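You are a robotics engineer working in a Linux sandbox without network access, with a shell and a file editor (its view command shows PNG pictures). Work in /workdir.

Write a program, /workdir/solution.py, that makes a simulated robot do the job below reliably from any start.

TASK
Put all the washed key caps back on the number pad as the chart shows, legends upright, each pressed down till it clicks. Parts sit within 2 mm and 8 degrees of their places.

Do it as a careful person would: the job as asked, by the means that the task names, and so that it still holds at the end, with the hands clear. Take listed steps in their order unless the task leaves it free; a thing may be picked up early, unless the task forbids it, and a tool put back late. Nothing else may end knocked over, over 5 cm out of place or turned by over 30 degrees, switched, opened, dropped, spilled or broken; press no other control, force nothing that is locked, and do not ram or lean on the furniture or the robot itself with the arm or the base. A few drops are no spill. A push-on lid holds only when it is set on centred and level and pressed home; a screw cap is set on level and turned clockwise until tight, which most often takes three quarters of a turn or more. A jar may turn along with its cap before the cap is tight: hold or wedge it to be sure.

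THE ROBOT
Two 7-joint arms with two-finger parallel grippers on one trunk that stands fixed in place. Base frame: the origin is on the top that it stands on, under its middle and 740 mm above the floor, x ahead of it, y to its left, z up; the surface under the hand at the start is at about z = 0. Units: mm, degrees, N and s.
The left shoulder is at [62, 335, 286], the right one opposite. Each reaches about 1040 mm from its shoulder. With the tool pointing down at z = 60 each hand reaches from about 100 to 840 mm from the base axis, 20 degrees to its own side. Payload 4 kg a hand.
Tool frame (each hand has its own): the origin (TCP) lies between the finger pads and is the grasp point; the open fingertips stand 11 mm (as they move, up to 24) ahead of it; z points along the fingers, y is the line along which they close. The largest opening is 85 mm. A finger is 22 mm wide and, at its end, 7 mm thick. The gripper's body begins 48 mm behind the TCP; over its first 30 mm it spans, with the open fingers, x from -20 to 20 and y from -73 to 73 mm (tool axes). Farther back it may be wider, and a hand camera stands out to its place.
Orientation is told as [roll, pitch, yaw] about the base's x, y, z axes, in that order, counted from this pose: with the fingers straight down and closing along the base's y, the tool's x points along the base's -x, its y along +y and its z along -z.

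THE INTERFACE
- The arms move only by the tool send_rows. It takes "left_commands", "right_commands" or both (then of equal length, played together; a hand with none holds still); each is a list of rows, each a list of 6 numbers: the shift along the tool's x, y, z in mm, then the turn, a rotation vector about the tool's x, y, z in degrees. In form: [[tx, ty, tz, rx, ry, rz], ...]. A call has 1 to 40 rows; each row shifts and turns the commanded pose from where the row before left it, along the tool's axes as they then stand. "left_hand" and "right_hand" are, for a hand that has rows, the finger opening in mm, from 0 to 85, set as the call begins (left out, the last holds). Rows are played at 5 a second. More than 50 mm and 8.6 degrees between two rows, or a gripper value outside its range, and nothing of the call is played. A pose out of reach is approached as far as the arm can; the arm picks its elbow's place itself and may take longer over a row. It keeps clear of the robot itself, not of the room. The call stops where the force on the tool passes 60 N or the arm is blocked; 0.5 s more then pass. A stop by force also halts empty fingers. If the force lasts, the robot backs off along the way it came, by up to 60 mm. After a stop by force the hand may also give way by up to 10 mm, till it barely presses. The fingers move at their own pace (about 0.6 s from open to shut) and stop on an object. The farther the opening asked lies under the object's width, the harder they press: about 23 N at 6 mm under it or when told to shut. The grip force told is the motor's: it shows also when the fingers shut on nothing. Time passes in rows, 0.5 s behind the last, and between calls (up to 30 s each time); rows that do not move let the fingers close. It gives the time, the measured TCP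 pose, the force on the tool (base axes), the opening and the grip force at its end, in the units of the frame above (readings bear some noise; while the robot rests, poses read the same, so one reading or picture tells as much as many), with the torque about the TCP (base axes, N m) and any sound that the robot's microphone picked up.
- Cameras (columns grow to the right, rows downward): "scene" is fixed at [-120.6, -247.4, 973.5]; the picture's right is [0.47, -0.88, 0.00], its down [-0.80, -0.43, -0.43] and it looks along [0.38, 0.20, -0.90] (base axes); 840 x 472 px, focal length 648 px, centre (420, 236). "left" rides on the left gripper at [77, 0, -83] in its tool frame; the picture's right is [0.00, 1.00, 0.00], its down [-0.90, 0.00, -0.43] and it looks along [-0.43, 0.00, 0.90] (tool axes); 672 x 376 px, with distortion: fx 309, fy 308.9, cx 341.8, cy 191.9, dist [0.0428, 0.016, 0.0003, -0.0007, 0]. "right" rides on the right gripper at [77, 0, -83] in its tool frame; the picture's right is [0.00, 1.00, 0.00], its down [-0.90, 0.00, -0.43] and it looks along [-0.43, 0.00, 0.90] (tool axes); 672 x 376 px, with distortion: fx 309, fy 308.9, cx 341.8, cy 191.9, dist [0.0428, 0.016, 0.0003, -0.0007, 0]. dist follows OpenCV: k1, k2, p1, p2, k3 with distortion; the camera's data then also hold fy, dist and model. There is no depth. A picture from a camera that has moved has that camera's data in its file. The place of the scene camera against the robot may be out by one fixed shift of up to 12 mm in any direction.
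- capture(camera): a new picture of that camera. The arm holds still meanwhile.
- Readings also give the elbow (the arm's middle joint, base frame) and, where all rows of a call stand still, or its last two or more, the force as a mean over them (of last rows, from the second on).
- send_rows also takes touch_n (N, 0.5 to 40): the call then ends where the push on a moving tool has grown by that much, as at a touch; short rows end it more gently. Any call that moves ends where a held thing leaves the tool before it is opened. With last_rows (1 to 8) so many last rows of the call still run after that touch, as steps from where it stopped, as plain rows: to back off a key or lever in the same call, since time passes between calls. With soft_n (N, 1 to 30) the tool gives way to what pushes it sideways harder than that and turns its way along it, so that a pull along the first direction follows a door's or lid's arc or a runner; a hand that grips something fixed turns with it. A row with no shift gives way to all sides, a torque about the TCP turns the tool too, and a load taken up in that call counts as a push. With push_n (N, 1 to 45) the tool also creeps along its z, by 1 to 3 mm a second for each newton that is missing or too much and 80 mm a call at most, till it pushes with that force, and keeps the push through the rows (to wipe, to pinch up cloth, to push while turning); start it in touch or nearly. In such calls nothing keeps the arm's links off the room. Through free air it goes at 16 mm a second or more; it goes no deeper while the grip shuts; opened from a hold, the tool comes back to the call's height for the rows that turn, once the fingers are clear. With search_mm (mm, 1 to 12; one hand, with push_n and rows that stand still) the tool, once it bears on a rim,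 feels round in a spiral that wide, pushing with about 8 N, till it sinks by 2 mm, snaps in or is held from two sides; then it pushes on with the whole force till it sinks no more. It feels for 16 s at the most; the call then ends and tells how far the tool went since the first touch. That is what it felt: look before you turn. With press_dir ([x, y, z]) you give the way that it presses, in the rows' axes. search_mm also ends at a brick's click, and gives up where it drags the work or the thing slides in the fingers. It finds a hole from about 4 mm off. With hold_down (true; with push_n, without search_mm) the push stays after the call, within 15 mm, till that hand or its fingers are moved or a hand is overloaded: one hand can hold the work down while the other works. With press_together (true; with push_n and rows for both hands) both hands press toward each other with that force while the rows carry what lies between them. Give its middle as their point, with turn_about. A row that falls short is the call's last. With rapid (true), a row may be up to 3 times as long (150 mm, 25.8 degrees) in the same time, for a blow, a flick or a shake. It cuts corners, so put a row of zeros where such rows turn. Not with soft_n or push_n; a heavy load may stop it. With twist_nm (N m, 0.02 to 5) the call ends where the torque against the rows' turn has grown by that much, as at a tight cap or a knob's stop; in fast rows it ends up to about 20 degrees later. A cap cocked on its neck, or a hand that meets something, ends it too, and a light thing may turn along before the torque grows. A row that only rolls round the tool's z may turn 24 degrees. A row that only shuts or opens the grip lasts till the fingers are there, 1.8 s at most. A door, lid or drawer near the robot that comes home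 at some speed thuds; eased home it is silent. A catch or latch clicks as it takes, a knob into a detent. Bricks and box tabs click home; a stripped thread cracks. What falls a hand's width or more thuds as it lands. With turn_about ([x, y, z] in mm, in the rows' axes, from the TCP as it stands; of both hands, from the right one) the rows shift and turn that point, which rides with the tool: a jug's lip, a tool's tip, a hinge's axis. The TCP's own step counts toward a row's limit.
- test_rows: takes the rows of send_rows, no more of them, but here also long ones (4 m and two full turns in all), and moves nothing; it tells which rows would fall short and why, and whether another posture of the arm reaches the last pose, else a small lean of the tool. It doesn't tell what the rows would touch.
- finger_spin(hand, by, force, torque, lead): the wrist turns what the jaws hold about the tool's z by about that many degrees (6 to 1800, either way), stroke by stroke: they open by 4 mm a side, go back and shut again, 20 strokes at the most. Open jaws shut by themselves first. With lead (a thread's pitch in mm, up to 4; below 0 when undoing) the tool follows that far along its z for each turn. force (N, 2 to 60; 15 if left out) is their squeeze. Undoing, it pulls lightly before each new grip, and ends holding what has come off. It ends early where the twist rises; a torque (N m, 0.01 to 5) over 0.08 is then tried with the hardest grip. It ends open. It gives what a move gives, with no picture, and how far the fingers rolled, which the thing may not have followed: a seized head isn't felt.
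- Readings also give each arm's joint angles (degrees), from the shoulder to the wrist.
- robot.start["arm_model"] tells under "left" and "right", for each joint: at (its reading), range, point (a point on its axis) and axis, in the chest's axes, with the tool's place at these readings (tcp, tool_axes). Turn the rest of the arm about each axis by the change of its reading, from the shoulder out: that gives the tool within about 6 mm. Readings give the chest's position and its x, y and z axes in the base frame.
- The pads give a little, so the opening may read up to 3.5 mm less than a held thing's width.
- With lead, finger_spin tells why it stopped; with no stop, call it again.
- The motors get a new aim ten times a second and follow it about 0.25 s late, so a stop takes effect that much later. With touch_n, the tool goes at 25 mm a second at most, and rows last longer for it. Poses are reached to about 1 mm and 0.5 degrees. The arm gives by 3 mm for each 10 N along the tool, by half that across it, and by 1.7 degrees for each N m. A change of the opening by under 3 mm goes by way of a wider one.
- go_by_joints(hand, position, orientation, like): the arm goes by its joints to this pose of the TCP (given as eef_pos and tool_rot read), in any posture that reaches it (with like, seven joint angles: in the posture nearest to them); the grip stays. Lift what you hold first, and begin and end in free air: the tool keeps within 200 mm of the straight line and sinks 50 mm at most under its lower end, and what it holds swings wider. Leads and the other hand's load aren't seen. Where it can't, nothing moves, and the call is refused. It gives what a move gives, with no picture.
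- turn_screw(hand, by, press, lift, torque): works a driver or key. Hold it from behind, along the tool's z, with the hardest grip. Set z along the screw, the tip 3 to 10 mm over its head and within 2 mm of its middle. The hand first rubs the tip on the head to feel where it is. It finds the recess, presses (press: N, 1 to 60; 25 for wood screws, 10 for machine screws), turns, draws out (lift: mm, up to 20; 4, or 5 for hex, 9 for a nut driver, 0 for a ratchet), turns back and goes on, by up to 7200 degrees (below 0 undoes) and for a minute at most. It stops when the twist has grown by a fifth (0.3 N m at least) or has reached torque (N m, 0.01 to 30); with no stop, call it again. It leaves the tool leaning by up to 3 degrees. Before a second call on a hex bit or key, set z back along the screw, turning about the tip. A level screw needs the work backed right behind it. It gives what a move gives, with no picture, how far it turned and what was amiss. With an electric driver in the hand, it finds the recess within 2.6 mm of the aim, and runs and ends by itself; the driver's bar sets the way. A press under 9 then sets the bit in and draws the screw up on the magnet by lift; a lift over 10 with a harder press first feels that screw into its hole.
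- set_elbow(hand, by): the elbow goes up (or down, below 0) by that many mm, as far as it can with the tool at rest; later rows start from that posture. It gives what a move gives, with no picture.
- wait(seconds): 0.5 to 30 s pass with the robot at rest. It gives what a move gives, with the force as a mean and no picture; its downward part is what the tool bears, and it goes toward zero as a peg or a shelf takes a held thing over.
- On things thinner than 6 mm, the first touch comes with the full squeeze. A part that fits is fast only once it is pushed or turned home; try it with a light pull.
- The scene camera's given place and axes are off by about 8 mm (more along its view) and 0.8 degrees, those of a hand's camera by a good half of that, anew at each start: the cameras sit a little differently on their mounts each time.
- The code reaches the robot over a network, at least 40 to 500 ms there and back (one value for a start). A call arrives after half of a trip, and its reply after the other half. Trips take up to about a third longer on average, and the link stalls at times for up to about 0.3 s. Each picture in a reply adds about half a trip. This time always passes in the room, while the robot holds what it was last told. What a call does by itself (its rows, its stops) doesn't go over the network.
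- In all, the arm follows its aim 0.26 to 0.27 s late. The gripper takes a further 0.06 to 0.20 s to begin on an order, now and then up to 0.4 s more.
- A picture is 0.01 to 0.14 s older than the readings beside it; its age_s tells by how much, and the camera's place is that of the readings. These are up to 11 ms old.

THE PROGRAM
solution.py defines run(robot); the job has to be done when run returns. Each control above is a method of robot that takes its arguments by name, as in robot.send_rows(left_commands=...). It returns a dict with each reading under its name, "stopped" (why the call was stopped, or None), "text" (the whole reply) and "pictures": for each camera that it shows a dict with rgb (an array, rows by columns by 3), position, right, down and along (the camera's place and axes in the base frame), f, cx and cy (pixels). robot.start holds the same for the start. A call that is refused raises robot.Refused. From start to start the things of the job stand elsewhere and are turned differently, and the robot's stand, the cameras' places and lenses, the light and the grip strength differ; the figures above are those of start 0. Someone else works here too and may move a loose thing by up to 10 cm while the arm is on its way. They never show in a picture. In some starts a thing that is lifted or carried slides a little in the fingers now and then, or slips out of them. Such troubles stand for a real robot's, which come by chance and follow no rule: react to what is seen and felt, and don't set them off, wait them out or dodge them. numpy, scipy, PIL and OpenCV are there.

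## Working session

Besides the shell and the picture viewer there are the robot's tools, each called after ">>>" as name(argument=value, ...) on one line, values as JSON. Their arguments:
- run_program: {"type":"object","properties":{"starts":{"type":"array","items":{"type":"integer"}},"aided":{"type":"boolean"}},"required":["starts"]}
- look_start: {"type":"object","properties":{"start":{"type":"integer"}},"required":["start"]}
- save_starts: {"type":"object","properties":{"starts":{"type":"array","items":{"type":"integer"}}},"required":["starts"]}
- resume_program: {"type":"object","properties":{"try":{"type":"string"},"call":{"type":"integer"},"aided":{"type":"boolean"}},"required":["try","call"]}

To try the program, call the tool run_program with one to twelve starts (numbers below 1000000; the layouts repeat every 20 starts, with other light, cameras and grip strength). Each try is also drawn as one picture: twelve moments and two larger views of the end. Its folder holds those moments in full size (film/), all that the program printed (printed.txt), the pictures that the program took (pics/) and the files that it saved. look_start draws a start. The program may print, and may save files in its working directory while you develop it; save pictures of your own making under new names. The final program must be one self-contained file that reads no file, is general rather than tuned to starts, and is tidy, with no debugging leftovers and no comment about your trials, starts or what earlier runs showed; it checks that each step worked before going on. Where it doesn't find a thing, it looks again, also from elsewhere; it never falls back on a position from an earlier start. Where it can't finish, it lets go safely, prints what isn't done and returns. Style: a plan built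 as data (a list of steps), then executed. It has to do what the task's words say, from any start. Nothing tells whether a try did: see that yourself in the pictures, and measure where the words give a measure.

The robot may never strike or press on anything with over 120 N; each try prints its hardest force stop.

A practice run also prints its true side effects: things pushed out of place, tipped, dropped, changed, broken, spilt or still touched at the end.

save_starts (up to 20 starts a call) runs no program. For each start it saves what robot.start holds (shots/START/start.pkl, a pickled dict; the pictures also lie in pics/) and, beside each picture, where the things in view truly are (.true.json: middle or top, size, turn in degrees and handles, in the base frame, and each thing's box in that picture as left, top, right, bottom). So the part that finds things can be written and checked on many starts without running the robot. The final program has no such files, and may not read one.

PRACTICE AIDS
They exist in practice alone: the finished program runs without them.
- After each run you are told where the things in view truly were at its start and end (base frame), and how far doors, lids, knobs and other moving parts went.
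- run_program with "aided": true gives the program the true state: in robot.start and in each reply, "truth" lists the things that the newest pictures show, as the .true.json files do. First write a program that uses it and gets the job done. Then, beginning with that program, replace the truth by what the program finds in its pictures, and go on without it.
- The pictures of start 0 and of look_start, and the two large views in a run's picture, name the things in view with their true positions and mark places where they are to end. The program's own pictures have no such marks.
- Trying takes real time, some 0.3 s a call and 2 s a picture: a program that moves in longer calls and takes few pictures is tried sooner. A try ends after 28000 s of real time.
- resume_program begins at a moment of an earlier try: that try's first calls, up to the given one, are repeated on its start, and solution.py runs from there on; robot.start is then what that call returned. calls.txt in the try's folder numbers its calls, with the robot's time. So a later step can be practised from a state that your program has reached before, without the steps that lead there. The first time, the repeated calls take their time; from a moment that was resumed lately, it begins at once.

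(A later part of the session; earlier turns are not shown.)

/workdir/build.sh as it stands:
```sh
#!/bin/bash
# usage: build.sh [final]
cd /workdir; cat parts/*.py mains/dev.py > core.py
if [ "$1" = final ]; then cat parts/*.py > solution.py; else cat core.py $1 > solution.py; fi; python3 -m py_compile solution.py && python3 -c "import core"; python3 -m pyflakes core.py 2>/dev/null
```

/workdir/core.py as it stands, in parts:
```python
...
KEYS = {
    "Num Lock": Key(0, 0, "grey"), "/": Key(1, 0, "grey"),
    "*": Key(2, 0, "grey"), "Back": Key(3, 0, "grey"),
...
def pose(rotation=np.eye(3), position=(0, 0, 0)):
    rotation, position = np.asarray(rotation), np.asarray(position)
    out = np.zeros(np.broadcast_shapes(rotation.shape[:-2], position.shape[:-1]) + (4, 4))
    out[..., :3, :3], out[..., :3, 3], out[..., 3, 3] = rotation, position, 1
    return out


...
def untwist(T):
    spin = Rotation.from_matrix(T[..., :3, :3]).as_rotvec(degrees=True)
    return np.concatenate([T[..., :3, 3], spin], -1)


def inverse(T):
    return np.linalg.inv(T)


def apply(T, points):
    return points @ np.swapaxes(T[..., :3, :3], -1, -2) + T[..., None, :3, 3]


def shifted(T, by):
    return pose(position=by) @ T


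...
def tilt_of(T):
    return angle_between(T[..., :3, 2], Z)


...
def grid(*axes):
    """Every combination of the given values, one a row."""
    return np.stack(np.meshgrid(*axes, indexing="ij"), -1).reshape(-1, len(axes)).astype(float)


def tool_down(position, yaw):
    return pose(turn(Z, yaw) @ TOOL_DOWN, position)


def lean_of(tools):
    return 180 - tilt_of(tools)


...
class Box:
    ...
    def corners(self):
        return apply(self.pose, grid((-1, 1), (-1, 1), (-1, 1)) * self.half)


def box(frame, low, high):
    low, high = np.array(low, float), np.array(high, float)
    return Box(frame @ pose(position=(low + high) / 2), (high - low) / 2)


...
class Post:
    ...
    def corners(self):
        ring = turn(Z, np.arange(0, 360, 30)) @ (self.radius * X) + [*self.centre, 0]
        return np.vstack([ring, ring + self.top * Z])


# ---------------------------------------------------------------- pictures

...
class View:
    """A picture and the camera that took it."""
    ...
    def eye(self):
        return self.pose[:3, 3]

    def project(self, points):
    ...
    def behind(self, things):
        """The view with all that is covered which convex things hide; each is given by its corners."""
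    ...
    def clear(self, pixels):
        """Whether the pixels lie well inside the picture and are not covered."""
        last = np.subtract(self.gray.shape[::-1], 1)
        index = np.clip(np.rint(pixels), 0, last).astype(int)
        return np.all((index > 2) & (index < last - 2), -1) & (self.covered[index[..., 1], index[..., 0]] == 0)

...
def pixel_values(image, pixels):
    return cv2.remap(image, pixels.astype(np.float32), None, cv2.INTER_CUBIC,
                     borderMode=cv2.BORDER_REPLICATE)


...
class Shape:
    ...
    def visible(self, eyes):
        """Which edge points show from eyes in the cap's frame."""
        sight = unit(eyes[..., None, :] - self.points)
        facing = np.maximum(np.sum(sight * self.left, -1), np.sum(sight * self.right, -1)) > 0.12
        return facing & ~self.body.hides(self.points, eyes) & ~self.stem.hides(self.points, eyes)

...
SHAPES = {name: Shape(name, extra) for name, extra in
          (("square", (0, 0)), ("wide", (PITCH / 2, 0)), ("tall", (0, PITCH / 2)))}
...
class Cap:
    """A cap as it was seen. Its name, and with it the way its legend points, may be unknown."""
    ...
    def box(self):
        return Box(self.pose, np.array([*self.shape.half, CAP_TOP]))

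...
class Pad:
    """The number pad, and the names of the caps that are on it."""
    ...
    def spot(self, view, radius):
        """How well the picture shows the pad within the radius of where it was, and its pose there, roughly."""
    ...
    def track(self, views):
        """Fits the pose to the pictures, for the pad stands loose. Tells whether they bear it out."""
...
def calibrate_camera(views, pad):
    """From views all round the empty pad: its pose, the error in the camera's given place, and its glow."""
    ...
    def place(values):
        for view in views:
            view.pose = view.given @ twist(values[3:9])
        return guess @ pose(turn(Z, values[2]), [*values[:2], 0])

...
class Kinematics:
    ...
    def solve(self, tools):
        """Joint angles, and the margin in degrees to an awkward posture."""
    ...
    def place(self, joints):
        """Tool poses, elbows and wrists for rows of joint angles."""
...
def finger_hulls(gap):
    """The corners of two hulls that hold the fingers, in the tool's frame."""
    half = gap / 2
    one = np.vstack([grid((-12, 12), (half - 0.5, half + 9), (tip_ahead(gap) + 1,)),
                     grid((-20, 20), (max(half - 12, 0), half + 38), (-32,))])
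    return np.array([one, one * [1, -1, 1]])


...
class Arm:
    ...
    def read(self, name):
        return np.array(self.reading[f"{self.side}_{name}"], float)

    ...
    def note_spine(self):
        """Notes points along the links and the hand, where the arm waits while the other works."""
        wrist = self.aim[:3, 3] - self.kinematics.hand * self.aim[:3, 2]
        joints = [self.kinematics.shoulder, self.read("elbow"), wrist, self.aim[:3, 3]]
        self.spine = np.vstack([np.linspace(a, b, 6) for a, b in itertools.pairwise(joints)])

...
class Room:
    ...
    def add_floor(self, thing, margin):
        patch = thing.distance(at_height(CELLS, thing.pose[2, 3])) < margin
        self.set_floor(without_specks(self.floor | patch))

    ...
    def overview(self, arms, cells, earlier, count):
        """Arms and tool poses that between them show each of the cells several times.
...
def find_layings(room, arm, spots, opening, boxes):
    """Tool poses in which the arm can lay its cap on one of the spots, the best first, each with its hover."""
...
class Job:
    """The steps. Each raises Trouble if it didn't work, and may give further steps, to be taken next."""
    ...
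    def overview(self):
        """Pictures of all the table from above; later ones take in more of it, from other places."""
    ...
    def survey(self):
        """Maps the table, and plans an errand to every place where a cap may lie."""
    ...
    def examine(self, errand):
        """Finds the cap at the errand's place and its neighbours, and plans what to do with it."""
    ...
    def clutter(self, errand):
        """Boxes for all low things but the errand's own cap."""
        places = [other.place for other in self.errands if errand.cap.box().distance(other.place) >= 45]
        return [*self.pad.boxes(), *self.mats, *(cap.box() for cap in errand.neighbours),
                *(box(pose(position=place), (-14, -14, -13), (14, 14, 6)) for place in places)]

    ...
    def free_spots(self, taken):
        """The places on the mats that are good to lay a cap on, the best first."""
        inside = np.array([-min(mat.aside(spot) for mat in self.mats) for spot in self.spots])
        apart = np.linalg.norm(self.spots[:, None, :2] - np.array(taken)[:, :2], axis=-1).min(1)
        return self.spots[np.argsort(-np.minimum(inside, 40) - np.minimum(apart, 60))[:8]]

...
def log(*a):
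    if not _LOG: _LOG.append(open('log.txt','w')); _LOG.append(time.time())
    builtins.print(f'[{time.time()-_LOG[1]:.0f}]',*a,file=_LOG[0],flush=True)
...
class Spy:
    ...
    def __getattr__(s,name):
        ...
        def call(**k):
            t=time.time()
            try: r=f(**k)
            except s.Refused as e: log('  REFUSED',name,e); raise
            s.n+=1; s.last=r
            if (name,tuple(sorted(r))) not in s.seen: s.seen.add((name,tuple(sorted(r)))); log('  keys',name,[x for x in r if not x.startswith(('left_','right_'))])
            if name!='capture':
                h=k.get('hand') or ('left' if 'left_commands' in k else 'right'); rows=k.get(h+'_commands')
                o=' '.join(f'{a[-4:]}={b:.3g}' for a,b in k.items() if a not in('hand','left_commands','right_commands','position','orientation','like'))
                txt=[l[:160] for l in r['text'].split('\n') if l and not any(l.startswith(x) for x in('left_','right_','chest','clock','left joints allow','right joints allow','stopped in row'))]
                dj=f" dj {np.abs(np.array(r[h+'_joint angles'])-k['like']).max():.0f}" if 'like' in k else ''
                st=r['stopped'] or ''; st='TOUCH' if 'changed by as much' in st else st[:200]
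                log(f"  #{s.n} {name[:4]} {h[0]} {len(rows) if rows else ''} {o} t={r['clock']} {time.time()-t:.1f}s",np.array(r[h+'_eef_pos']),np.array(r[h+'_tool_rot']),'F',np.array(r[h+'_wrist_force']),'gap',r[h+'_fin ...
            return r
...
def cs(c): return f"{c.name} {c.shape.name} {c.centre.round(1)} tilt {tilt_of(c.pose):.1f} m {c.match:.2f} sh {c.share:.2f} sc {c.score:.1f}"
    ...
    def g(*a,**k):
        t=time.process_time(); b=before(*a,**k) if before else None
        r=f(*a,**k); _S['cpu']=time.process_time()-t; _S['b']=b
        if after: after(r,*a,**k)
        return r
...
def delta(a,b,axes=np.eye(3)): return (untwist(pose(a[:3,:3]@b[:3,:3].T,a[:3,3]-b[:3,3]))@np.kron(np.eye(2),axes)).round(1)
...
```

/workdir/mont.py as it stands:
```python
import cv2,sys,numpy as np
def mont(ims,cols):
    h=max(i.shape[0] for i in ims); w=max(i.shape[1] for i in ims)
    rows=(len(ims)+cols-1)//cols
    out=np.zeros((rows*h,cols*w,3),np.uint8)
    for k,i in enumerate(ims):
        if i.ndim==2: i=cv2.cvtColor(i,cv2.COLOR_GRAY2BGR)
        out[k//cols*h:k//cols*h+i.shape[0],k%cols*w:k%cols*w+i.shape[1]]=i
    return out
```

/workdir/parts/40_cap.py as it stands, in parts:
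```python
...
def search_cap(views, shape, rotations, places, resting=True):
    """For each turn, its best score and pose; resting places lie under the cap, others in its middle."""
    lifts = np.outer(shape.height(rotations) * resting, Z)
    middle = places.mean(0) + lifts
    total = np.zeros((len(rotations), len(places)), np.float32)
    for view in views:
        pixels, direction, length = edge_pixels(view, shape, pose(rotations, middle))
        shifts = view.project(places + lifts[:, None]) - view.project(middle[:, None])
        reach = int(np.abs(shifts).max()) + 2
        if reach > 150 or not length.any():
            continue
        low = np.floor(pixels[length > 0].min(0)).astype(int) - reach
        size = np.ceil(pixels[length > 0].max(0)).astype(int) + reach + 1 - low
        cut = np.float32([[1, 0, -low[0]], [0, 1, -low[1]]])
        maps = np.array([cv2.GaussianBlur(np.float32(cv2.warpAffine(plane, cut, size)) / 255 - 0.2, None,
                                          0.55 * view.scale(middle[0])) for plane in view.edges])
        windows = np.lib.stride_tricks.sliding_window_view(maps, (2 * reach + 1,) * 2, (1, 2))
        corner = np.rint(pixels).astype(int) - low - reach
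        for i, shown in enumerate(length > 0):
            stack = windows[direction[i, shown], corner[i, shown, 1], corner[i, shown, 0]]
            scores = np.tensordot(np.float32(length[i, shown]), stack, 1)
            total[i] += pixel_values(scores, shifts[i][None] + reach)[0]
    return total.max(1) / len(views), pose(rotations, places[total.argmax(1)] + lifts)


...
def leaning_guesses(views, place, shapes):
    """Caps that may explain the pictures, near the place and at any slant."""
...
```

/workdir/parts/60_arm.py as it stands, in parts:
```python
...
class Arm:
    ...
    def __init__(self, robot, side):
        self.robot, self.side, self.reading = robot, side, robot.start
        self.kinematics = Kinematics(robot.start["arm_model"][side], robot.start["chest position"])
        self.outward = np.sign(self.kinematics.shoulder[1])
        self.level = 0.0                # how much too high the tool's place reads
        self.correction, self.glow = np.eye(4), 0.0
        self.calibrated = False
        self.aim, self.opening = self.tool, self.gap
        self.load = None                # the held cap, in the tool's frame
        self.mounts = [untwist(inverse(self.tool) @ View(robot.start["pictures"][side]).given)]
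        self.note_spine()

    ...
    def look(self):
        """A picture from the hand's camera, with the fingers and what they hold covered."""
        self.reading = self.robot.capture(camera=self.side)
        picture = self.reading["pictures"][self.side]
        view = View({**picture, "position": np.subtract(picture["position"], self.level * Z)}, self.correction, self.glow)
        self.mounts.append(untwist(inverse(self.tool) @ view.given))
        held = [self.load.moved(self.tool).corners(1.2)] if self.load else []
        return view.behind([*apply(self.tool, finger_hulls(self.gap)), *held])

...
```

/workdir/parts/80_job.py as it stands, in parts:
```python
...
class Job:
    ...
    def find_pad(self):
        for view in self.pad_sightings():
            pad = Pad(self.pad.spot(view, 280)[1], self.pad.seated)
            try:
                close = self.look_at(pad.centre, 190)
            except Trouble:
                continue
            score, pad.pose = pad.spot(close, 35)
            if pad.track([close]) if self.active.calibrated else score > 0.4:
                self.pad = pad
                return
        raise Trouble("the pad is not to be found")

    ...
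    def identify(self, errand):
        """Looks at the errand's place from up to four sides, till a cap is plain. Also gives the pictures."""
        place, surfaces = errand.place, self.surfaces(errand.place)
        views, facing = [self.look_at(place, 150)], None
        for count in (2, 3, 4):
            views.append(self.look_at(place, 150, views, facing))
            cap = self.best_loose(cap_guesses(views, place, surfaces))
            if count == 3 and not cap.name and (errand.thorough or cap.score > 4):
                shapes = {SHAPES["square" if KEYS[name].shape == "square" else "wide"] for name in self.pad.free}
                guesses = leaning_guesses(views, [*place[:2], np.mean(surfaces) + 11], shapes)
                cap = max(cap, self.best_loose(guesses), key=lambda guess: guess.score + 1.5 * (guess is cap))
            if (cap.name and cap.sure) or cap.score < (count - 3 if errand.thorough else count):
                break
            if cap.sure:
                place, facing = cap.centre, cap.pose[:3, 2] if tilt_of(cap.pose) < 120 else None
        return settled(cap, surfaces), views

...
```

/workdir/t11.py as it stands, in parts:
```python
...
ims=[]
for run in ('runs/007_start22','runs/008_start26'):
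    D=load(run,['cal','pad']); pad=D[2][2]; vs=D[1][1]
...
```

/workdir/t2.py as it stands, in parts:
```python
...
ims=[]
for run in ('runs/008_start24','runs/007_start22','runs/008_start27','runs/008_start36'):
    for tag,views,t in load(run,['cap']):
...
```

```bash
cd /workdir && cat > ld.py <<'E'
import pickle,numpy as np,cv2,glob,time,sys
from core import *
from mont import mont
def mkview(d):
    v=View.__new__(View); v.__dict__.update({k:x for k,x in d.items() if k!='png'}); v.rgb=cv2.imdecode(d['png'],-1).astype(np.float32); v.gray=v.rgb.mean(2); v.covered=np.zeros(v.gray.shape,np.uint8); v.glow=0.
    return v.behind(apply(v.tool,finger_hulls(v.gap)))
def load_old(run,tags=None):
    return [(k[0],[mkview(d) for d in k[1]],*k[2:]) for k in pickle.load(open(f'{run}/log.pkl','rb')) if tags is None or k[0] in tags]
def unpack(run,x):
    if isinstance(x,tuple) and isinstance(x[0],str):
        if x[0]=='view':
            v=View.__new__(View); v.__dict__.update(x[1]); v.rgb=cv2.imread(f"{run}/pics/{v.n:03d}_{v.side}.png")[...,::-1].astype(np.float32); v.gray=v.rgb.mean(2); v.covered=cv2.imdecode(x[2],-1); return v
        if x[0]=='cap': return Cap(SHAPES[x[1]],*x[2:])
        if x[0]=='pad': return Pad(*x[1:])
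    return [unpack(run,y) for y in x] if isinstance(x,list) else x
def load(run,tags=None,lo=0,hi=1e9):
    for k in pickle.load(open(f'{run}/log.pkl','rb')):
        if (tags is None or k[0] in tags) and lo<=k[1]<=hi: yield (k[0],k[1],*unpack(run,list(k[2:])))
def crop(v,p,r=40,z=3):
    u=v.project(np.array(p,float)); im=cv2.getRectSubPix(v.rgb,(2*r,2*r),(float(round(u[0])-0.5),float(round(u[1])-0.5)))
    return np.clip(cv2.resize(im,None,fx=z,fy=z,interpolation=cv2.INTER_CUBIC),0,255).astype(np.uint8)[:,:,::-1].copy(), np.round(u)-r
RUNS=['runs/007_start22','runs/007_start29','runs/008_start24','runs/008_start26','runs/008_start27','runs/008_start33','runs/008_start36']
def draw(v,cap,r=36,z=4,at=None,label=''):
    shape,cap=cap.shape,cap.pose
    im,o=crop(v,cap[:3,3] if at is None else at,r,z)
    sh=shape.visible(apply(inverse(cap),v.eye[None])[0])
    px=v.project(apply(cap,shape.points[sh]))
    for p,c in zip(px,v.clear(px)): cv2.circle(im,tuple(np.round(((p-o)+0.5)*z-0.5).astype(int)),1,(0,0,255) if c else (255,0,0),-1)
    cv2.putText(im,label,(2,12),0,0.45,(0,255,255),1)
    return im
NAMES=dict(lock='Num Lock',slash='/',star='*',back='Back',seven='7',eight='8',nine='9',minus='-',four='4',five='5',six='6',plus='+',one='1',two='2',three='3',enter='Enter',zero='0',point='Del')
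def name_of(t): return NAMES.get(t['name'].split()[0])
class Fake:
    Refused=Exception
    def __init__(s,n): s.start=pickle.load(open(f'shots/{n}/start.pkl','rb'))
def fake_job(n):
    job=Job(Fake(n))
    for arm in job.arms:
        arm.aim=tool_down([320,arm.outward*600,330],arm.outward*90); j,m=arm.kinematics.solve(arm.aim[None]); assert m[0]>5,m
        arm.reading=dict(arm.reading); arm.reading[arm.side+'_elbow']=arm.kinematics.place(j)[1][0]; arm.reading[arm.side+'_joint angles']=j[0]; arm.note_spine(); arm.calibrated=True
    job.active=job.arms[1]
    return job
E
cat > t12.py <<'E'
from ld import *
for run in RUNS[:int(sys.argv[1])]:
    D=load_old(run); job=fake_job(int(run.split('start')[1])%20)
    t=time.time(); sc,P=job.pad.spot(View(job.robot.start['pictures']['scene']),280); print(run,'scene',round(sc,2),untwist(P),f'{time.time()-t:.1f}s')
    pad=[d for d in D if d[0]=='pad'][0][2]; job.pad=Pad(pad); cal=[d for d in D if d[0]=='cal'][1][1]
    print([round(job.pad.spot(v,35)[0],2) for v in cal])
    t=time.time(); r=calibrate_camera(cal,job.pad); print('cal',untwist(r[0]),untwist(r[1]),r[2],f'{time.time()-t:.1f}s')
    for v in cal: v.glow=r[2]
    t=time.time(); p=Pad(shifted(r[0],[3,2,0])); print([(p.track([v]),delta(p.pose,r[0])[[0,1,2,5]]) for v in cal[:4]],f'{time.time()-t:.1f}s')
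    job.room.chart_line=pad[0,3]+110; job.room.add_floor(box(pad,(-150,-100,-1),(150,60,1)),40)
    cells=grid(np.arange(50,531,40),np.arange(-420,421,40),(0,))+pad[1,3]*Y
    t=time.time(); st=job.room.overview(job.arms,cells,[],14); print([(a.side[0],*T[:2,3].astype(int).tolist()) for a,T in st],f'{time.time()-t:.1f}s')
    job.overview=lambda:[v.behind(x.corners() for x in job.room.stand) for v in [d for d in D if d[0]=='survey'][0][1]]
    job.survey(); print(len(job.errands),len(job.spots))
    for d in D:
        if d[0]!='cap' or len(d[1])<2 or not name_of(d[2]): continue
        tr=d[2]; e=min(job.errands,key=lambda e:np.linalg.norm(e.place[:2]-tr['centre'][:2])); vs=iter(d[1]*2); job.look_at=lambda *a:next(vs); t=time.time()
        try:
            r=job.examine(e); g=e.grip
            print(' ',name_of(tr),tr['tilt'],tr['centre'],e.place[:2],'|',cs(e.cap),'|',g.arm.side,g.straight,round(lean_of(e.cap.pose@g.hold)),g.hold[:3,3].round(1),g.opening,g.hover,round(g.cost,1),[c.name for c in e.neighbours],f'{time.time()-t:.1f}s')
            if not g.straight:
                g.arm.load=replace(e.cap,pose=inverse(g.hold)); T,h=next(find_layings(job.room,g.arm,job.free_spots([e.place]),g.opening,job.clutter(e))); print('     lay',T[:3,3],round(lean_of(T)),round(tilt_of(T@g.arm.load.pose)),h); g.arm.load=None
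        except (Trouble,AttributeError) as x: print(' ',name_of(tr),tr['centre'],'FAIL',x)
E
timeout 550 python3 t12.py 2
```

```text
runs/007_start22 scene 0.64 [267.   -1.   15.4  -0.   -0.  -90. ] 3.4s
[0.6, 0.59, 0.52, 0.39, 0.57, 0.6, 0.58]
cal [299.5  -10.26  15.4    0.     0.   -89.98] [ 1.41  1.81  3.64 -0.42 -0.37 -0.27] 0.4517214482391783 6.6s
[(True, array([ 0., -0., -0.,  0.])), (True, array([-0.1, -0. ,  0.1, -0.1])), (True, array([-0.1,  0. , -0.1,  0. ])), (True, array([ 0.2,  0. , -0.1, -0.1]))] 0.1s
[('l', 280, -105), ('l', 400, 155), ('r', 340, -300), ('l', 160, 90), ('l', 340, 285), ('r', 280, -105), ('r', 340, -235), ('l', 280, 155), ('r', 340, -300), ('l', 280, -40), ('l', 280, 350), ('l', 160, -40), ('l', 340, 220), ('r', 400, -170)] 4.9s
32 20
  8 0 [408.0, 234.0, 9.0] [408. 240.] | 8 square [407.6 234.2   9. ] tilt 0.0 m 0.96 sh 0.79 sc 29.7 | right True 0 [ 0.  0. 29.] 25.0 50 1.3 [] 2.7s
  2 0 [117.0, 195.0, 9.0] [118. 198.] | 2 square [116.  194.8   9. ] tilt 0.0 m 0.95 sh 0.83 sc 31.5 | right True 0 [ 0.  0. 29.] 25.0 50 1.3 [] 2.5s
  Back 0 [404.0, 149.0, 9.0] [398. 144.] | Back square [403.4 148.4   9. ] tilt 0.0 m 0.90 sh 0.74 sc 24.1 | right True 0 [ 0.  0. 29.] 25.0 50 1.8 [] 7.1s
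  - 180 [185.0, 149.0, 9.0] [186. 154.] | None square [184.8 148.8   9. ] tilt 180.0 m 0.00 sh 0.66 sc 17.2 | right False 45 [ 17.1  -0.  -19.1] 25.0 50 15.3 ['4'] 73.2s
     lay [ 270.   -133.06   41.08] 38 97 50
  4 0 [162.0, 130.0, 9.0] [160. 132.] | 4 square [161.2 129.2   9. ] tilt 0.0 m 0.92 sh 0.80 sc 27.2 | right True 0 [ 0.  0. 29.] 25.0 50 1.3 ['Num Lock', None] 5.8s
  0 0 [69.0, 123.0, 9.0] [ 72. 110.] | 0 wide [ 68.4 122.3   9. ] tilt 0.0 m 0.93 sh 0.84 sc 36.8 | right False 15 [-0.3  0.  21.4] 25.0 50 1.9 [] 11.9s
     lay [ 270.25 -150.07   43.38] 15 0 50
  Num Lock 0 [179.0, 74.0, 9.0] [174.  76.] | Num Lock square [178.6  74.2   9. ] tilt 0.0 m 0.93 sh 0.65 sc 23.1 | right True 0 [ 0.  0. 29.] 25.0 50 1.3 ['Del', '6', '4'] 6.1s
  6 0 [149.0, 35.0, 9.0] [142.  40.] | 6 square [148.1  34.3   9. ] tilt 0.0 m 0.94 sh 0.79 sc 28.6 | right True 0 [ 0.  0. 29.] 25.0 50 1.3 ['9', 'Del', 'Num Lock'] 5.1s
  Del 0 [196.0, 27.0, 9.0] [198.  24.] | Del square [195.   26.2   9. ] tilt 0.0 m 0.92 sh 0.80 sc 29.1 | right True 0 [ 0.  0. 29.] 25.0 50 1.3 ['9', '6', 'Num Lock'] 5.6s
  * 0 [404.0, 11.0, 9.0] [404.  14.] | * square [403.8  10.8   9. ] tilt 0.0 m 0.95 sh 0.77 sc 28.9 | right True 0 [ 0.  0. 29.] 25.0 50 2.2 [] 1.6s
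  9 0 [172.0, -15.0, 9.0] [164.  -8.] | 9 square [171.4 -15.5   9. ] tilt 0.0 m 0.94 sh 0.82 sc 28.3 | right True 0 [ 0.  0. 29.] 25.0 50 1.3 ['Enter', 'Del'] 4.1s
  Enter 0 [191.0, -65.0, 9.0] [198. -54.] | Enter tall [190.2 -66.1   9. ] tilt 0.0 m 0.92 sh 0.85 sc 43.0 | right True 0 [ 0.  0. 29.] 25.0 50 1.3 ['1'] 3.3s
  1 0 [135.0, -84.0, 9.0] [132. -80.] | 1 square [134.5 -84.    9. ] tilt 0.0 m 0.93 sh 0.80 sc 25.8 | right True 0 [ 0.  0. 29.] 25.0 50 2.4 ['Enter'] 3.2s
  7 52 [385.0, -128.0, 8.0] [ 380. -126.] | 7 square [ 384.8 -128.6    8.2] tilt 52.7 m 0.91 sh 0.82 sc 23.5 | right False 0 [ 0.  17.2 18.7] 25.0 50 3.1 [] 6.4s
     lay [286.16 161.84  40.73] 52 0 50
  / 0 [411.0, -181.0, 9.0] [ 402. -180.] | / square [ 410.1 -181.5    9. ] tilt 0.0 m 0.96 sh 0.77 sc 25.1 | right True 0 [ 0.  0. 29.] 25.0 50 1.3 [] 2.0s
  3 0 [247.0, -282.0, 9.0] [ 250. -286.] | 3 square [ 246.6 -281.4    9. ] tilt 0.0 m 0.95 sh 0.81 sc 23.9 | left True 0 [ 0.  0. 29.] 25.0 50 1.3 [] 2.0s
  + 0 [132.0, -286.0, 9.0] [ 132. -292.] | + square [ 132.1 -286.7    9. ] tilt 0.0 m 0.92 sh 0.62 sc 16.9 | right False 38 [ -0.  -10.7  21.2] 25.0 50 4.3 [] 6.9s
     lay [ 270.   -139.27   43.2 ] 38 0 50
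  5 0 [311.0, -295.0, 9.0] [ 316. -294.] | 5 square [ 310.8 -296.1    9. ] tilt 0.0 m 0.72 sh 0.71 sc 17.9 | right True 0 [ 0.  0. 29.] 25.0 50 2.6 [] 2.1s
runs/007_start29 scene 0.52 [319.   -8.   15.4  -0.   -0.  -90. ] 2.0s
[0.57, 0.54, 0.5, 0.37, 0.55, 0.58, 0.55]
cal [300.33  -9.42  15.4    0.     0.   -89.65] [ 1.46  1.55 -1.79 -0.44  0.45 -0.05] 0.3986411825378523 5.1s
[(True, array([-0.1,  0. , -0. , -0. ])), (True, array([ 0.1, -0. ,  0.1,  0. ])), (True, array([ 0.1, -0. ,  0. , -0. ])), (True, array([-0. ,  0. ,  0.1,  0. ]))] 0.1s
[('l', 280, 25), ('r', 340, -235), ('l', 340, 285), ('l', 280, -105), ('l', 280, 220), ('r', 340, -300), ('l', 280, -40), ('l', 340, 285), ('r', 400, -170), ('l', 160, 90), ('r', 340, -300), ('l', 400, 155), ('l', 160, -40), ('r', 280, -560)] 2.3s
31 22
  - 0 [272.0, 270.0, 9.0] [268. 278.] | - square [271.6 270.    9. ] tilt 0.0 m 0.94 sh 0.75 sc 23.4 | right False 38 [16.7  0.  21.2] 25.0 50 3.6 ['Back'] 9.3s
     lay [318.33 113.84  43.2 ] 38 0 50
  Back 0 [230.0, 263.0, 9.0] [226. 262.] | Back square [229.9 263.1   9. ] tilt 0.0 m 0.87 sh 0.81 sc 26.1 | right True 0 [ 0.  0. 29.] 25.0 50 1.1 ['-'] 6.0s
  0 0 [407.0, 201.0, 9.0] [410. 188.] | 0 wide [407.5 201.6   9. ] tilt 0.0 m 0.94 sh 0.89 sc 45.2 | right True 0 [ 0.   0.  27.8] 44.05 50 3.0 [] 3.5s
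  Num Lock 0 [183.0, 135.0, 9.0] [182. 140.] | Num Lock square [183.5 135.6   9. ] tilt 0.0 m 0.89 sh 0.71 sc 22.4 | right True 0 [ 0.  0. 29.] 25.0 50 1.1 ['3'] 3.4s
  4 5 [372.0, 84.0, 14.0] [376.  86.] | 4 square [371.8  84.7  13.3] tilt 3.9 m 0.93 sh 0.87 sc 29.9 | right True 4 [ 0.  0. 29.] 25.0 50 1.1 ['Del'] 3.9s
  3 0 [183.0, 77.0, 9.0] [182.  78.] | 3 square [183.3  77.6   9. ] tilt 0.0 m 0.95 sh 0.78 sc 27.1 | right True 0 [ 0.  0. 29.] 25.0 50 1.1 ['Num Lock'] 3.7s
  Del 0 [408.0, 48.0, 9.0] [412.  50.] | Del square [408.6  48.7   9. ] tilt 0.0 m 0.94 sh 0.91 sc 32.4 | right False 15 [ 8.3 -0.  21.4] 25.0 50 1.2 ['6', '4'] 12.2s
     lay [ 274.13 -184.84   43.38] 15 0 50
  2 0 [205.0, 10.0, 9.0] [206.  10.] | 2 square [205.6  10.2   9. ] tilt 0.0 m 0.93 sh 0.82 sc 30.3 | right True 0 [ 0.  0. 29.] 25.0 50 1.1 ['3'] 3.7s
  6 0 [434.0, 2.0, 9.0] [438.   6.] | 6 square [434.7   2.8   9. ] tilt 0.0 m 0.92 sh 0.71 sc 23.9 | right False 30 [-14.1   0.   21. ] 25.0 50 2.5 ['9', 'Del'] 11.0s
     lay [ 270.   -177.9    42.96] 30 0 50
  8 0 [142.0, -10.0, 9.0] [136.  -6.] | 8 square [142.3  -9.2   9. ] tilt 0.0 m 0.94 sh 0.78 sc 28.5 | right True 0 [ 0.  0. 29.] 25.0 50 1.1 ['2'] 3.5s
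  9 0 [431.0, -57.0, 9.0] [434. -56.] | 9 square [432.2 -56.2   9. ] tilt 0.0 m 0.91 sh 0.72 sc 24.3 | right True 0 [ 0.  0. 29.] 25.0 50 1.9 [] 1.8s
  5 97 [286.0, -68.0, 9.0] [280. -70.] | None square [286.4 -67.1   8.8] tilt 96.8 m 0.35 sh 0.71 sc 16.2 | right False 22 [-25.4   0.    2.3] 25.0 50 6.7 [] 123.3s
     lay [ 322.8  -157.77   42.79] 22 53 50
  / 0 [404.0, -128.0, 9.0] [ 404. -122.] | / square [ 403.7 -127.6    9. ] tilt 0.0 m 0.96 sh 0.72 sc 27.0 | right True 0 [ 0.  0. 29.] 25.0 50 1.1 [] 2.0s
  1 0 [98.0, -143.0, 9.0] [ 100. -140.] | 1 square [  97.8 -142.5    9. ] tilt 0.0 m 0.91 sh 0.75 sc 22.6 | left True 0 [-0. -3. 29.] 25.0 75 3.5 [] 1.9s
  Enter 0 [157.0, -263.0, 9.0] [ 148. -254.] | Enter tall [ 156.9 -262.4    9. ] tilt 0.0 m 0.86 sh 0.83 sc 32.2 | left True 0 [-0. -6. 29.] 25.0 50 4.9 [] 2.3s
  * 97 [354.0, -270.0, 9.0] [ 352. -264.] | None square [ 354.2 -269.2    8.8] tilt 96.8 m 0.00 sh 0.62 sc 15.5 | right False 22 [-23.4   0.    4.3] 25.0 50 6.2 [] 76.4s
     lay [ 270.   -181.21   42.41] 22 53 50
  7 0 [275.0, -319.0, 9.0] [ 276. -324.] | 7 square [ 274.9 -318.1    9. ] tilt 0.0 m 0.93 sh 0.83 sc 28.3 | left True 0 [ 0.  0. 29.] 25.0 50 1.1 [] 2.5s
```

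```bash
cd /workdir && python3 - <<'E'
def sub(f,a,b):
    s=open(f).read(); assert a in s,(f,a); open(f,'w').write(s.replace(a,b))
sub('parts/40_cap.py','''        windows = np.lib.stride_tricks.sliding_window_view(maps, (2 * reach + 1,) * 2, (1, 2))
        corner = np.rint(pixels).astype(int) - low - reach
        for i, shown in enumerate(length > 0):
            stack = windows[direction[i, shown], corner[i, shown, 1], corner[i, shown, 0]]
            scores = np.tensordot(np.float32(length[i, shown]), stack, 1)
            total[i] += pixel_values(scores, shifts[i][None] + reach)[0]
''','''        halves = np.array([[maps[:, i::2, j::2] for j in (0, 1)] for i in (0, 1)])
        windows = np.lib.stride_tricks.sliding_window_view(halves, (reach + 1,) * 2, (3, 4))
        corner, odd = np.divmod(np.rint(pixels).astype(int) - low - reach, 2)
        for i, shown in enumerate(length > 0):
            stack = windows[(*odd[i, shown].T[::-1], direction[i, shown], *corner[i, shown].T[::-1])]
            scores = np.tensordot(np.float32(length[i, shown]), stack, 1)
            total[i] += pixel_values(scores, (shifts[i][None] + reach) / 2)[0]
''')
sub('parts/40_cap.py','''        size = np.ceil(pixels[length > 0].max(0)).astype(int) + reach + 1 - low
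''','''        size = (np.ceil(pixels[length > 0].max(0)).astype(int) + reach + 4 - low) // 2 * 2
''')
sub('parts/40_cap.py','''        shifts = view.project(places + lifts[:, None]) - view.project(middle[:, None])
''','''        shifts = view.project(places + lifts.mean(0)) - view.project(middle.mean(0))
''')
sub('parts/40_cap.py','(shifts[i][None] + reach) / 2','(shifts[None] + reach) / 2')
sub('parts/80_job.py','if count == 3 and not cap.name and (errand.thorough or cap.score > 4):','if count == 3 and not cap.name and cap.share < 0.58 and (errand.thorough or cap.score > 4):')
sub('parts/80_job.py','pad.spot(close, 35)','pad.spot(close, 60)')
E
./build.sh; cat > t13.py <<'E'
from ld import *
import cProfile,pstats
D=load_old(RUNS[1],['cap']); vs,t=[(d[1],d[2]) for d in D if d[2]['tilt']==97][0]
pr=cProfile.Profile(); pr.enable()
g=leaning_guesses(vs[:3],np.array(t['centre'])+[4,3,2],[SHAPES['square'],SHAPES['wide']])
pr.disable(); print(t); [print(cs(c)) for c in sorted(g,key=lambda c:-c.score)[:4]]
pstats.Stats(pr).sort_stats('cumtime').print_stats(12)
E
python3 t13.py | cut -c1-150
```

```text
{'name': 'five key cap', 'centre': [286.0, -68.0, 9.0], 'size': [18.0, 18.0, 18.0], 'yaw': -10.0, 'tilt': 97, 'foot_top_z': [-1.0, 19.0]}
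None square [286.4 -67.1   8.5] tilt 96.6 m 0.00 sh 0.73 sc 18.3
None square [286.4 -67.1   8.5] tilt 96.5 m 0.00 sh 0.72 sc 18.1
None square [286.4 -67.1   8.5] tilt 96.6 m 0.00 sh 0.72 sc 18.0
None square [286.4 -67.1   8.5] tilt 96.8 m 0.00 sh 0.72 sc 18.0
         703686 function calls (703683 primitive calls) in 9.157 seconds

   Ordered by: cumulative time
   List reduced from 239 to 12 due to restriction <12>

   ncalls  tottime  percall  cumtime  percall filename:lineno(function)
        1    0.001    0.001    9.157    9.157 /workdir/core.py:620(leaning_guesses)
        2    1.179    0.590    7.874    3.937 /workdir/core.py:461(search_cap)
       54    0.025    0.000    4.657    0.086 /workdir/core.py:451(edge_pixels)
      246    0.040    0.000    3.505    0.014 /workdir/core.py:381(visible)
      492    3.088    0.006    3.370    0.007 /workdir/core.py:346(hides)
     1320    0.980    0.001    1.100    0.001 /workdir/core.py:186(project)
        3    0.716    0.239    0.914    0.305 /workdir/core.py:240(edges)
       16    0.003    0.000    0.842    0.053 /workdir/core.py:576(fit_cap)
    56119    0.669    0.000    0.669    0.000 {method 'reduce' of 'numpy.ufunc' objects}
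    10896    0.027    0.000    0.666    0.000 /workdir/core.py:250(pixel_values)
    10896    0.588    0.000    0.588    0.000 {remap}
```

```bash
cd /workdir && git add -A >/dev/null && git commit -qm "whole job, first version"
```

```text
bash: git: command not found
```

>>> run_program(starts=[40,42])

```text
start 40: the program ran to its end; ended at 23 s after 9 calls; force stops 0; side effects: none; picture: runs/010_start40/film.png
truly, at the start (base frame, mm): lock key cap middle [105.0, 36.0, 9.0], turned 56.0 degrees; slash key cap middle [110.0, -136.0, 9.0], turned -129.0 degrees; star key cap middle [277.0, -408.0, 9.0], turned -177.0 degrees; back key cap middle [221.0, -13.0, 14.0], turned -24.0 degrees; seven key cap middle [404.0, -17.0, 9.0], turned 42.0 degrees; eight key cap middle [145.0, 41.0, 9.0], turned 7.0 degrees; nine key cap middle [137.0, -31.0, 9.0], turned -173.0 degrees; minus key cap middle [450.0, 84.0, 9.0], turned 89.0 degrees; four key cap middle [164.0, 6.0, 9.0], turned 3.0 degrees; five key cap middle [179.0, -136.0, 9.0], turned -144.0 degrees; six key cap middle [487.0, 106.0, 9.0], turned 156.0 degrees; plus key cap middle [314.0, -374.0, 9.0], turned -134.0 degrees; one key cap middle [405.0, -220.0, 9.0], turned -105.0 degrees; two key cap middle [186.0, -276.0, 9.0], turned 20.0 degrees; three key cap middle [195.0, -81.0, 9.0], turned -169.0 degrees; enter key cap middle [363.0, -404.0, 9.0], turned 96.0 degrees
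truly, at the end (base frame, mm): lock key cap middle [105.0, 36.0, 9.0], turned 56.0 degrees; slash key cap middle [110.0, -136.0, 9.0], turned -129.0 degrees; star key cap middle [277.0, -408.0, 9.0], turned -177.0 degrees; back key cap middle [221.0, -13.0, 14.0], turned -24.0 degrees; seven key cap middle [404.0, -17.0, 9.0], turned 42.0 degrees; eight key cap middle [145.0, 41.0, 9.0], turned 7.0 degrees; nine key cap middle [137.0, -31.0, 9.0], turned -173.0 degrees; minus key cap middle [450.0, 84.0, 9.0], turned 89.0 degrees; four key cap middle [164.0, 6.0, 9.0], turned 3.0 degrees; five key cap middle [179.0, -136.0, 9.0], turned -144.0 degrees; six key cap middle [487.0, 106.0, 9.0], turned 156.0 degrees; plus key cap middle [314.0, -374.0, 9.0], turned -134.0 degrees; one key cap middle [405.0, -220.0, 9.0], turned -105.0 degrees; two key cap middle [186.0, -276.0, 9.0], turned 20.0 degrees; three key cap middle [195.0, -81.0, 9.0], turned -169.0 degrees; enter key cap middle [363.0, -404.0, 9.0], turned 96.0 degrees
65, in g
    r=f(*a,**k); _S['cpu']=time.process_time()-t; _S['b']=b
  File "solution.py", line 1097, in look
    self.mounts.append(untwist(inverse(self.tool) @ view.given))
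                                       ^^^^^^^^^
  File "solution.py", line 1054, in tool
    spin = Rotation.from_euler("xyz", self.read("tool_rot"), degrees=True).as_matrix()
                                      ~~~~~~~~~^^^^^^^^^^^^
  File "solution.py", line 1050, in read
    return np.array(self.reading[f"{self.side}_{name}"], float)
                    ~~~~~~~~~~~~^^^^^^^^^^^^^^^^^^^^^^^
KeyError: 'right_tool_rot'

start 42: the program ran to its end; ended at 24 s after 9 calls; force stops 0; side effects: none; picture: runs/010_start42/film.png
truly, at the start (base frame, mm): lock key cap middle [179.0, 74.0, 9.0], turned 151.0 degrees; slash key cap middle [411.0, -181.0, 9.0], turned -66.0 degrees; star key cap middle [404.0, 11.0, 9.0], turned 75.0 degrees; back key cap middle [404.0, 149.0, 9.0], turned -130.0 degrees; seven key cap middle [385.0, -128.0, 8.0], turned 105.0 degrees; eight key cap middle [408.0, 234.0, 9.0], turned -13.0 degrees; nine key cap middle [172.0, -15.0, 9.0], turned -92.0 degrees; minus key cap middle [185.0, 149.0, 9.0], turned 118.0 degrees; four key cap middle [162.0, 130.0, 9.0], turned -25.0 degrees; five key cap middle [311.0, -295.0, 9.0], turned -120.0 degrees; six key cap middle [149.0, 35.0, 9.0], turned -98.0 degrees; plus key cap middle [132.0, -286.0, 9.0], turned 130.0 degrees; one key cap middle [135.0, -84.0, 9.0], turned 27.0 degrees; two key cap middle [117.0, 195.0, 9.0], turned -126.0 degrees; three key cap middle [247.0, -282.0, 9.0], turned 162.0 degrees; enter key cap middle [191.0, -65.0, 9.0], turned -48.0 degrees
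truly, at the end (base frame, mm): lock key cap middle [179.0, 74.0, 9.0], turned 151.0 degrees; slash key cap middle [411.0, -181.0, 9.0], turned -66.0 degrees; star key cap middle [404.0, 11.0, 9.0], turned 75.0 degrees; back key cap middle [404.0, 149.0, 9.0], turned -130.0 degrees; seven key cap middle [385.0, -128.0, 8.0], turned 105.0 degrees; eight key cap middle [408.0, 234.0, 9.0], turned -13.0 degrees; nine key cap middle [172.0, -15.0, 9.0], turned -92.0 degrees; minus key cap middle [185.0, 149.0, 9.0], turned 118.0 degrees; four key cap middle [162.0, 130.0, 9.0], turned -25.0 degrees; five key cap middle [311.0, -295.0, 9.0], turned -120.0 degrees; six key cap middle [149.0, 35.0, 9.0], turned -98.0 degrees; plus key cap middle [132.0, -286.0, 9.0], turned 130.0 degrees; one key cap middle [135.0, -84.0, 9.0], turned 27.0 degrees; two key cap middle [117.0, 195.0, 9.0], turned -126.0 degrees; three key cap middle [247.0, -282.0, 9.0], turned 162.0 degrees; enter key cap middle [191.0, -65.0, 9.0], turned -48.0 degrees
65, in g
    r=f(*a,**k); _S['cpu']=time.process_time()-t; _S['b']=b
  File "solution.py", line 1097, in look
    self.mounts.append(untwist(inverse(self.tool) @ view.given))
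                                       ^^^^^^^^^
  File "solution.py", line 1054, in tool
    spin = Rotation.from_euler("xyz", self.read("tool_rot"), degrees=True).as_matrix()
                                      ~~~~~~~~~^^^^^^^^^^^^
  File "solution.py", line 1050, in read
    return np.array(self.reading[f"{self.side}_{name}"], float)
                    ~~~~~~~~~~~~^^^^^^^^^^^^^^^^^^^^^^^
KeyError: 'right_tool_rot'
```

```bash
cd /workdir && cat runs/010_start40/log.txt | cut -c1-250 | head -30; python3 - <<'E'
import pickle
d=pickle.load(open('shots/0/start.pkl','rb')); print(list(d))
E
```

```text
[0] STEP draw_back #0
[2]   keys send_rows ['stopped', 'text', 'clock', "left joints allow a turn about the tool's z of", 'chest position', 'chest axes', 'pictures']
[2]   #1 send l 1  t=1.9 1.6s [536.4  83.7 338.7] [0. 0. 0.] F [-0.6  0.8 -0.4] gap 85.3   
[2]   keys send_rows ['stopped', 'text', 'clock', "right joints allow a turn about the tool's z of", 'chest position', 'chest axes', 'pictures']
[2]   #2 send r 3  t=3.1 0.8s [ 458.5 -290.1  340.3] [ 0.1 -0.1  0. ] F [-0.5  0.3 -1.2] gap 85.2   
[6]   keys go_by_joints ['stopped', 'text', 'clock', 'chest position', 'chest axes', 'pictures']
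[6]   #3 go_b r   t=8.1 3.8s [ 320.  -600.2  379.8] [ -0.1   0.  -89.9] F [-0.5  0.1  1.1] gap 85.2   dj 2 
[8]   #4 go_b r   t=9.4 1.3s [ 320.  -599.9  329.5] [ -0.2   0.  -89.9] F [-0.4 -0.2 -0.4] gap 85.2   dj 2 
[10]   #5 go_b l   t=12.7 2.5s [319.8 600.  330.1] [ 0.   0.  89.9] F [1.1 0.4 0.3] gap 85.3   dj 1 
[10] STEP find_pad #5
[11]   keys capture ['stopped', 'text', 'taken', 'pictures']
[15]  spot 280 0.42 [ 314.  -111.    15.4   -0.    -0.   -90. ] 3.9s
[18]   keys send_rows ['stopped', 'text', 'clock', "right joints allow a turn about the tool's z of", 'chest position', 'chest axes', 'pictures']
[18]   #7 send r 3 hand=85 t=18.1 2.7s [ 319.9 -599.8  329.8] [ -0.1   0.  -89.9] F [-0.2 -1.  -0.1] gap 85.2   
[23]   #8 go_b r   t=22.7 5.3s [ 287.8 -117.1  147.1] [-0.3  0.  14.9] F [0.  0.7 0.3] gap 85.2   dj 3 
[24] Traceback (most recent call last):
  File "solution.py", line 1994, in run
    try: _run(_S['spy'])
         ~~~~^^^^^^^^^^^
  File "solution.py", line 1878, in run
    execute(job, plan)
    ~~~~~~~^^^^^^^^^^^
  File "solution.py", line 1859, in execute
    further = action(*subjects) or []
              ~~~~~~^^^^^^^^^^^
  File "solution.py", line 1965, in g
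    r=f(*a,**k); _S['cpu']=time.process_time()-t; _S['b']=b
  File "solution.py", line 1532, in find_pad
    close = self.look_at(pad.centre, 190)
  File "solution.py", line 1507, in look_at
['stopped', 'text', 'clock', 'left_eef_pos', 'left_tool_rot', 'left_wrist_force', 'left_wrist_torque', 'left_finger_gap', 'left_finger_force', 'left_joint angles', 'left_elbow', 'right_eef_pos', 'right_tool_rot', 'right_wrist_force', 'right_wrist_torque', 'right_finger_gap', 'right_finger_force', 'right_joint angles', 'right_elbow', 'chest position', 'chest axes', 'pictures', 'arm_model']
```

```bash
cd /workdir && python3 - <<'E'
def sub(f,a,b):
    s=open(f).read(); assert a in s,(f,a); open(f,'w').write(s.replace(a,b))
sub('parts/60_arm.py','''        self.reading = self.robot.capture(camera=self.side)
        picture = self.reading["pictures"][self.side]
''','''        picture = self.robot.capture(camera=self.side)["pictures"][self.side]
''')
sub('parts/60_arm.py','self.aim, self.opening = self.tool, self.gap','self.aim, self.opening = self.tool, round(self.gap)')
E
cat > sub.py <<'E'
def sub(f,a,b):
    f=__import__('glob').glob(f'/workdir/parts/*{f}*.py')[0] if '/' not in f else f
    s=open(f).read(); assert s.count(a)==1,(f,s.count(a),a); open(f,'w').write(s.replace(a,b))
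E
./build.sh; wc -l parts/* | tail -14; rm -rf .gitignore; mkdir -p vers; cp -r parts vers/v1
```

```text
   19 parts/00_head.py
   21 parts/05_keys.py
  119 parts/10_geom.py
  159 parts/20_view.py
  352 parts/40_cap.py
  109 parts/50_table.py
  165 parts/55_pad.py
  214 parts/60_arm.py
  166 parts/70_room.py
   91 parts/75_grip.py
  464 parts/80_job.py
   44 parts/95_data.py
 1923 total
```

>>> run_program(starts=[40,42])

```text
start 40: the program ran to its end; ended at 2399 s after 943 calls; force stops 0; side effects: none; picture: runs/011_start40/film.png
truly, at the start (base frame, mm): lock key cap middle [105.0, 36.0, 9.0], turned 56.0 degrees; slash key cap middle [110.0, -136.0, 9.0], turned -129.0 degrees; star key cap middle [277.0, -408.0, 9.0], turned -177.0 degrees; back key cap middle [221.0, -13.0, 14.0], turned -24.0 degrees; seven key cap middle [404.0, -17.0, 9.0], turned 42.0 degrees; eight key cap middle [145.0, 41.0, 9.0], turned 7.0 degrees; nine key cap middle [137.0, -31.0, 9.0], turned -173.0 degrees; minus key cap middle [450.0, 84.0, 9.0], turned 89.0 degrees; four key cap middle [164.0, 6.0, 9.0], turned 3.0 degrees; five key cap middle [179.0, -136.0, 9.0], turned -144.0 degrees; six key cap middle [487.0, 106.0, 9.0], turned 156.0 degrees; plus key cap middle [314.0, -374.0, 9.0], turned -134.0 degrees; one key cap middle [405.0, -220.0, 9.0], turned -105.0 degrees; two key cap middle [186.0, -276.0, 9.0], turned 20.0 degrees; three key cap middle [195.0, -81.0, 9.0], turned -169.0 degrees; enter key cap middle [363.0, -404.0, 9.0], turned 96.0 degrees
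truly, at the end (base frame, mm): lock key cap middle [338.0, -82.0, 17.0], turned -89.0 degrees; slash key cap middle [189.0, -225.0, 9.0], turned -179.0 degrees; star key cap middle [338.0, -120.0, 17.0], turned -90.0 degrees; back key cap middle [338.0, -139.0, 17.0], turned -89.0 degrees; seven key cap middle [319.0, -82.0, 17.0], turned -90.0 degrees; eight key cap middle [319.0, -101.0, 17.0], turned -90.0 degrees; nine key cap middle [319.0, -120.0, 17.0], turned -89.0 degrees; minus key cap middle [319.0, -139.0, 17.0], turned -90.0 degrees; four key cap middle [300.0, -82.0, 17.0], turned -89.0 degrees; five key cap middle [300.0, -101.0, 17.0], turned -90.0 degrees; six key cap middle [300.0, -120.0, 17.0], turned -90.0 degrees; plus key cap middle [300.0, -139.0, 17.0], turned -89.0 degrees; one key cap middle [281.0, -82.0, 17.0], turned -89.0 degrees; two key cap middle [281.0, -101.0, 17.0], turned -89.0 degrees; three key cap middle [192.0, -101.0, 9.0], turned 93.0 degrees; enter key cap middle [272.0, -139.0, 17.0], turned -90.0 degrees
e way.
Trying another view: the right arm finds no free way.
Trying another view: the right arm finds no free way.
Trouble in the step check_pad: no camera gets a view.
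Trying another view: the right arm finds no free way.
Trying another view: the right arm finds no free way.
Trying another view: the right arm finds no free way.
Trying another view: the right arm finds no free way.
Trying another view: the right arm finds no free way.
Trying another view: the right arm finds no free way.
Trying another view: the right arm finds no free way.
Trying another view: the right arm finds no free way.
Trouble in the step check_pad: no camera gets a view.
Trying another view: the right arm finds no free way.
Trying another view: the right arm finds no free way.
Trying another view: the right arm finds no free way.
Trying another view: the right arm finds no free way.
Trying another view: the right arm finds no free way.
Trying another view: the right arm finds no free way.
Trying another view: the right arm finds no free way.
Trying another view: the right arm finds no free way.
Trouble in the step check_pad: no camera gets a view.
Trying another view: the right arm finds no free way.
Trying another view: the right arm finds no free way.
Trying another view: the right arm finds no free way.
Trying another view: the right arm finds no free way.
Trying another view: the right arm finds no free way.
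Trying another view: the right arm finds no free way.
Trying another view: the right arm finds no free way.
Trying another view: the right arm finds no free way.
Trouble in the step check_pad: no camera gets a view.
Trying another view: the right arm finds no free way.
Trying another view: the right arm finds no free way.
Trying another view: the right arm finds no free way.
Trying another view: the right arm finds no free way.
Trying another view: the right arm finds no free way.
Trying another view: the right arm finds no free way.
Trying another view: the right arm finds no free way.
Trying another view: the right arm finds no free way.
Trouble in the step check_pad: no camera gets a view.
Trouble in the step finish: the right arm finds no free way.
Trouble in the step finish: the right arm finds no free way.
Trouble in the step finish: the right arm finds no free way.
Trouble in the step finish: the right arm finds no free way.
Trouble in the step finish: the right arm finds no free way.
Trouble in the step finish: the right arm finds no free way.
Not on the pad: /, 3

start 42: the program ran to its end; ended at 2180 s after 865 calls; force stops 0; side effects: none; picture: runs/011_start42/film.png
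truly, at the start (base frame, mm): lock key cap middle [179.0, 74.0, 9.0], turned 151.0 degrees; slash key cap middle [411.0, -181.0, 9.0], turned -66.0 degrees; star key cap middle [404.0, 11.0, 9.0], turned 75.0 degrees; back key cap middle [404.0, 149.0, 9.0], turned -130.0 degrees; seven key cap middle [385.0, -128.0, 8.0], turned 105.0 degrees; eight key cap middle [408.0, 234.0, 9.0], turned -13.0 degrees; nine key cap middle [172.0, -15.0, 9.0], turned -92.0 degrees; minus key cap middle [185.0, 149.0, 9.0], turned 118.0 degrees; four key cap middle [162.0, 130.0, 9.0], turned -25.0 degrees; five key cap middle [311.0, -295.0, 9.0], turned -120.0 degrees; six key cap middle [149.0, 35.0, 9.0], turned -98.0 degrees; plus key cap middle [132.0, -286.0, 9.0], turned 130.0 degrees; one key cap middle [135.0, -84.0, 9.0], turned 27.0 degrees; two key cap middle [117.0, 195.0, 9.0], turned -126.0 degrees; three key cap middle [247.0, -282.0, 9.0], turned 162.0 degrees; enter key cap middle [191.0, -65.0, 9.0], turned -48.0 degrees
truly, at the end (base frame, mm): lock key cap middle [344.0, 14.0, 17.0], turned -92.0 degrees; slash key cap middle [344.0, -5.0, 17.0], turned -92.0 degrees; star key cap middle [343.0, -24.0, 17.0], turned -92.0 degrees; back key cap middle [342.0, -43.0, 17.0], turned -91.0 degrees; seven key cap middle [325.0, 15.0, 17.0], turned -93.0 degrees; eight key cap middle [325.0, -4.0, 17.0], turned -92.0 degrees; nine key cap middle [324.0, -23.0, 17.0], turned -91.0 degrees; minus key cap middle [323.0, -42.0, 17.0], turned -92.0 degrees; four key cap middle [306.0, 16.0, 17.0], turned -92.0 degrees; five key cap middle [306.0, -3.0, 17.0], turned -92.0 degrees; six key cap middle [305.0, -22.0, 17.0], turned -93.0 degrees; plus key cap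 middle [304.0, -41.0, 17.0], turned -92.0 degrees; one key cap middle [287.0, 17.0, 17.0], turned -92.0 degrees; two key cap middle [287.0, -2.0, 17.0], turned -92.0 degrees; three key cap middle [286.0, -21.0, 17.0], turned -92.0 degrees; enter key cap middle [276.0, -40.0, 17.0], turned -92.0 degrees
Trouble in the step insert: the stem doesn't go into its seat.
Trouble in the step examine: there is no room to grip the cap at hand yet.
All caps are on the pad.
```

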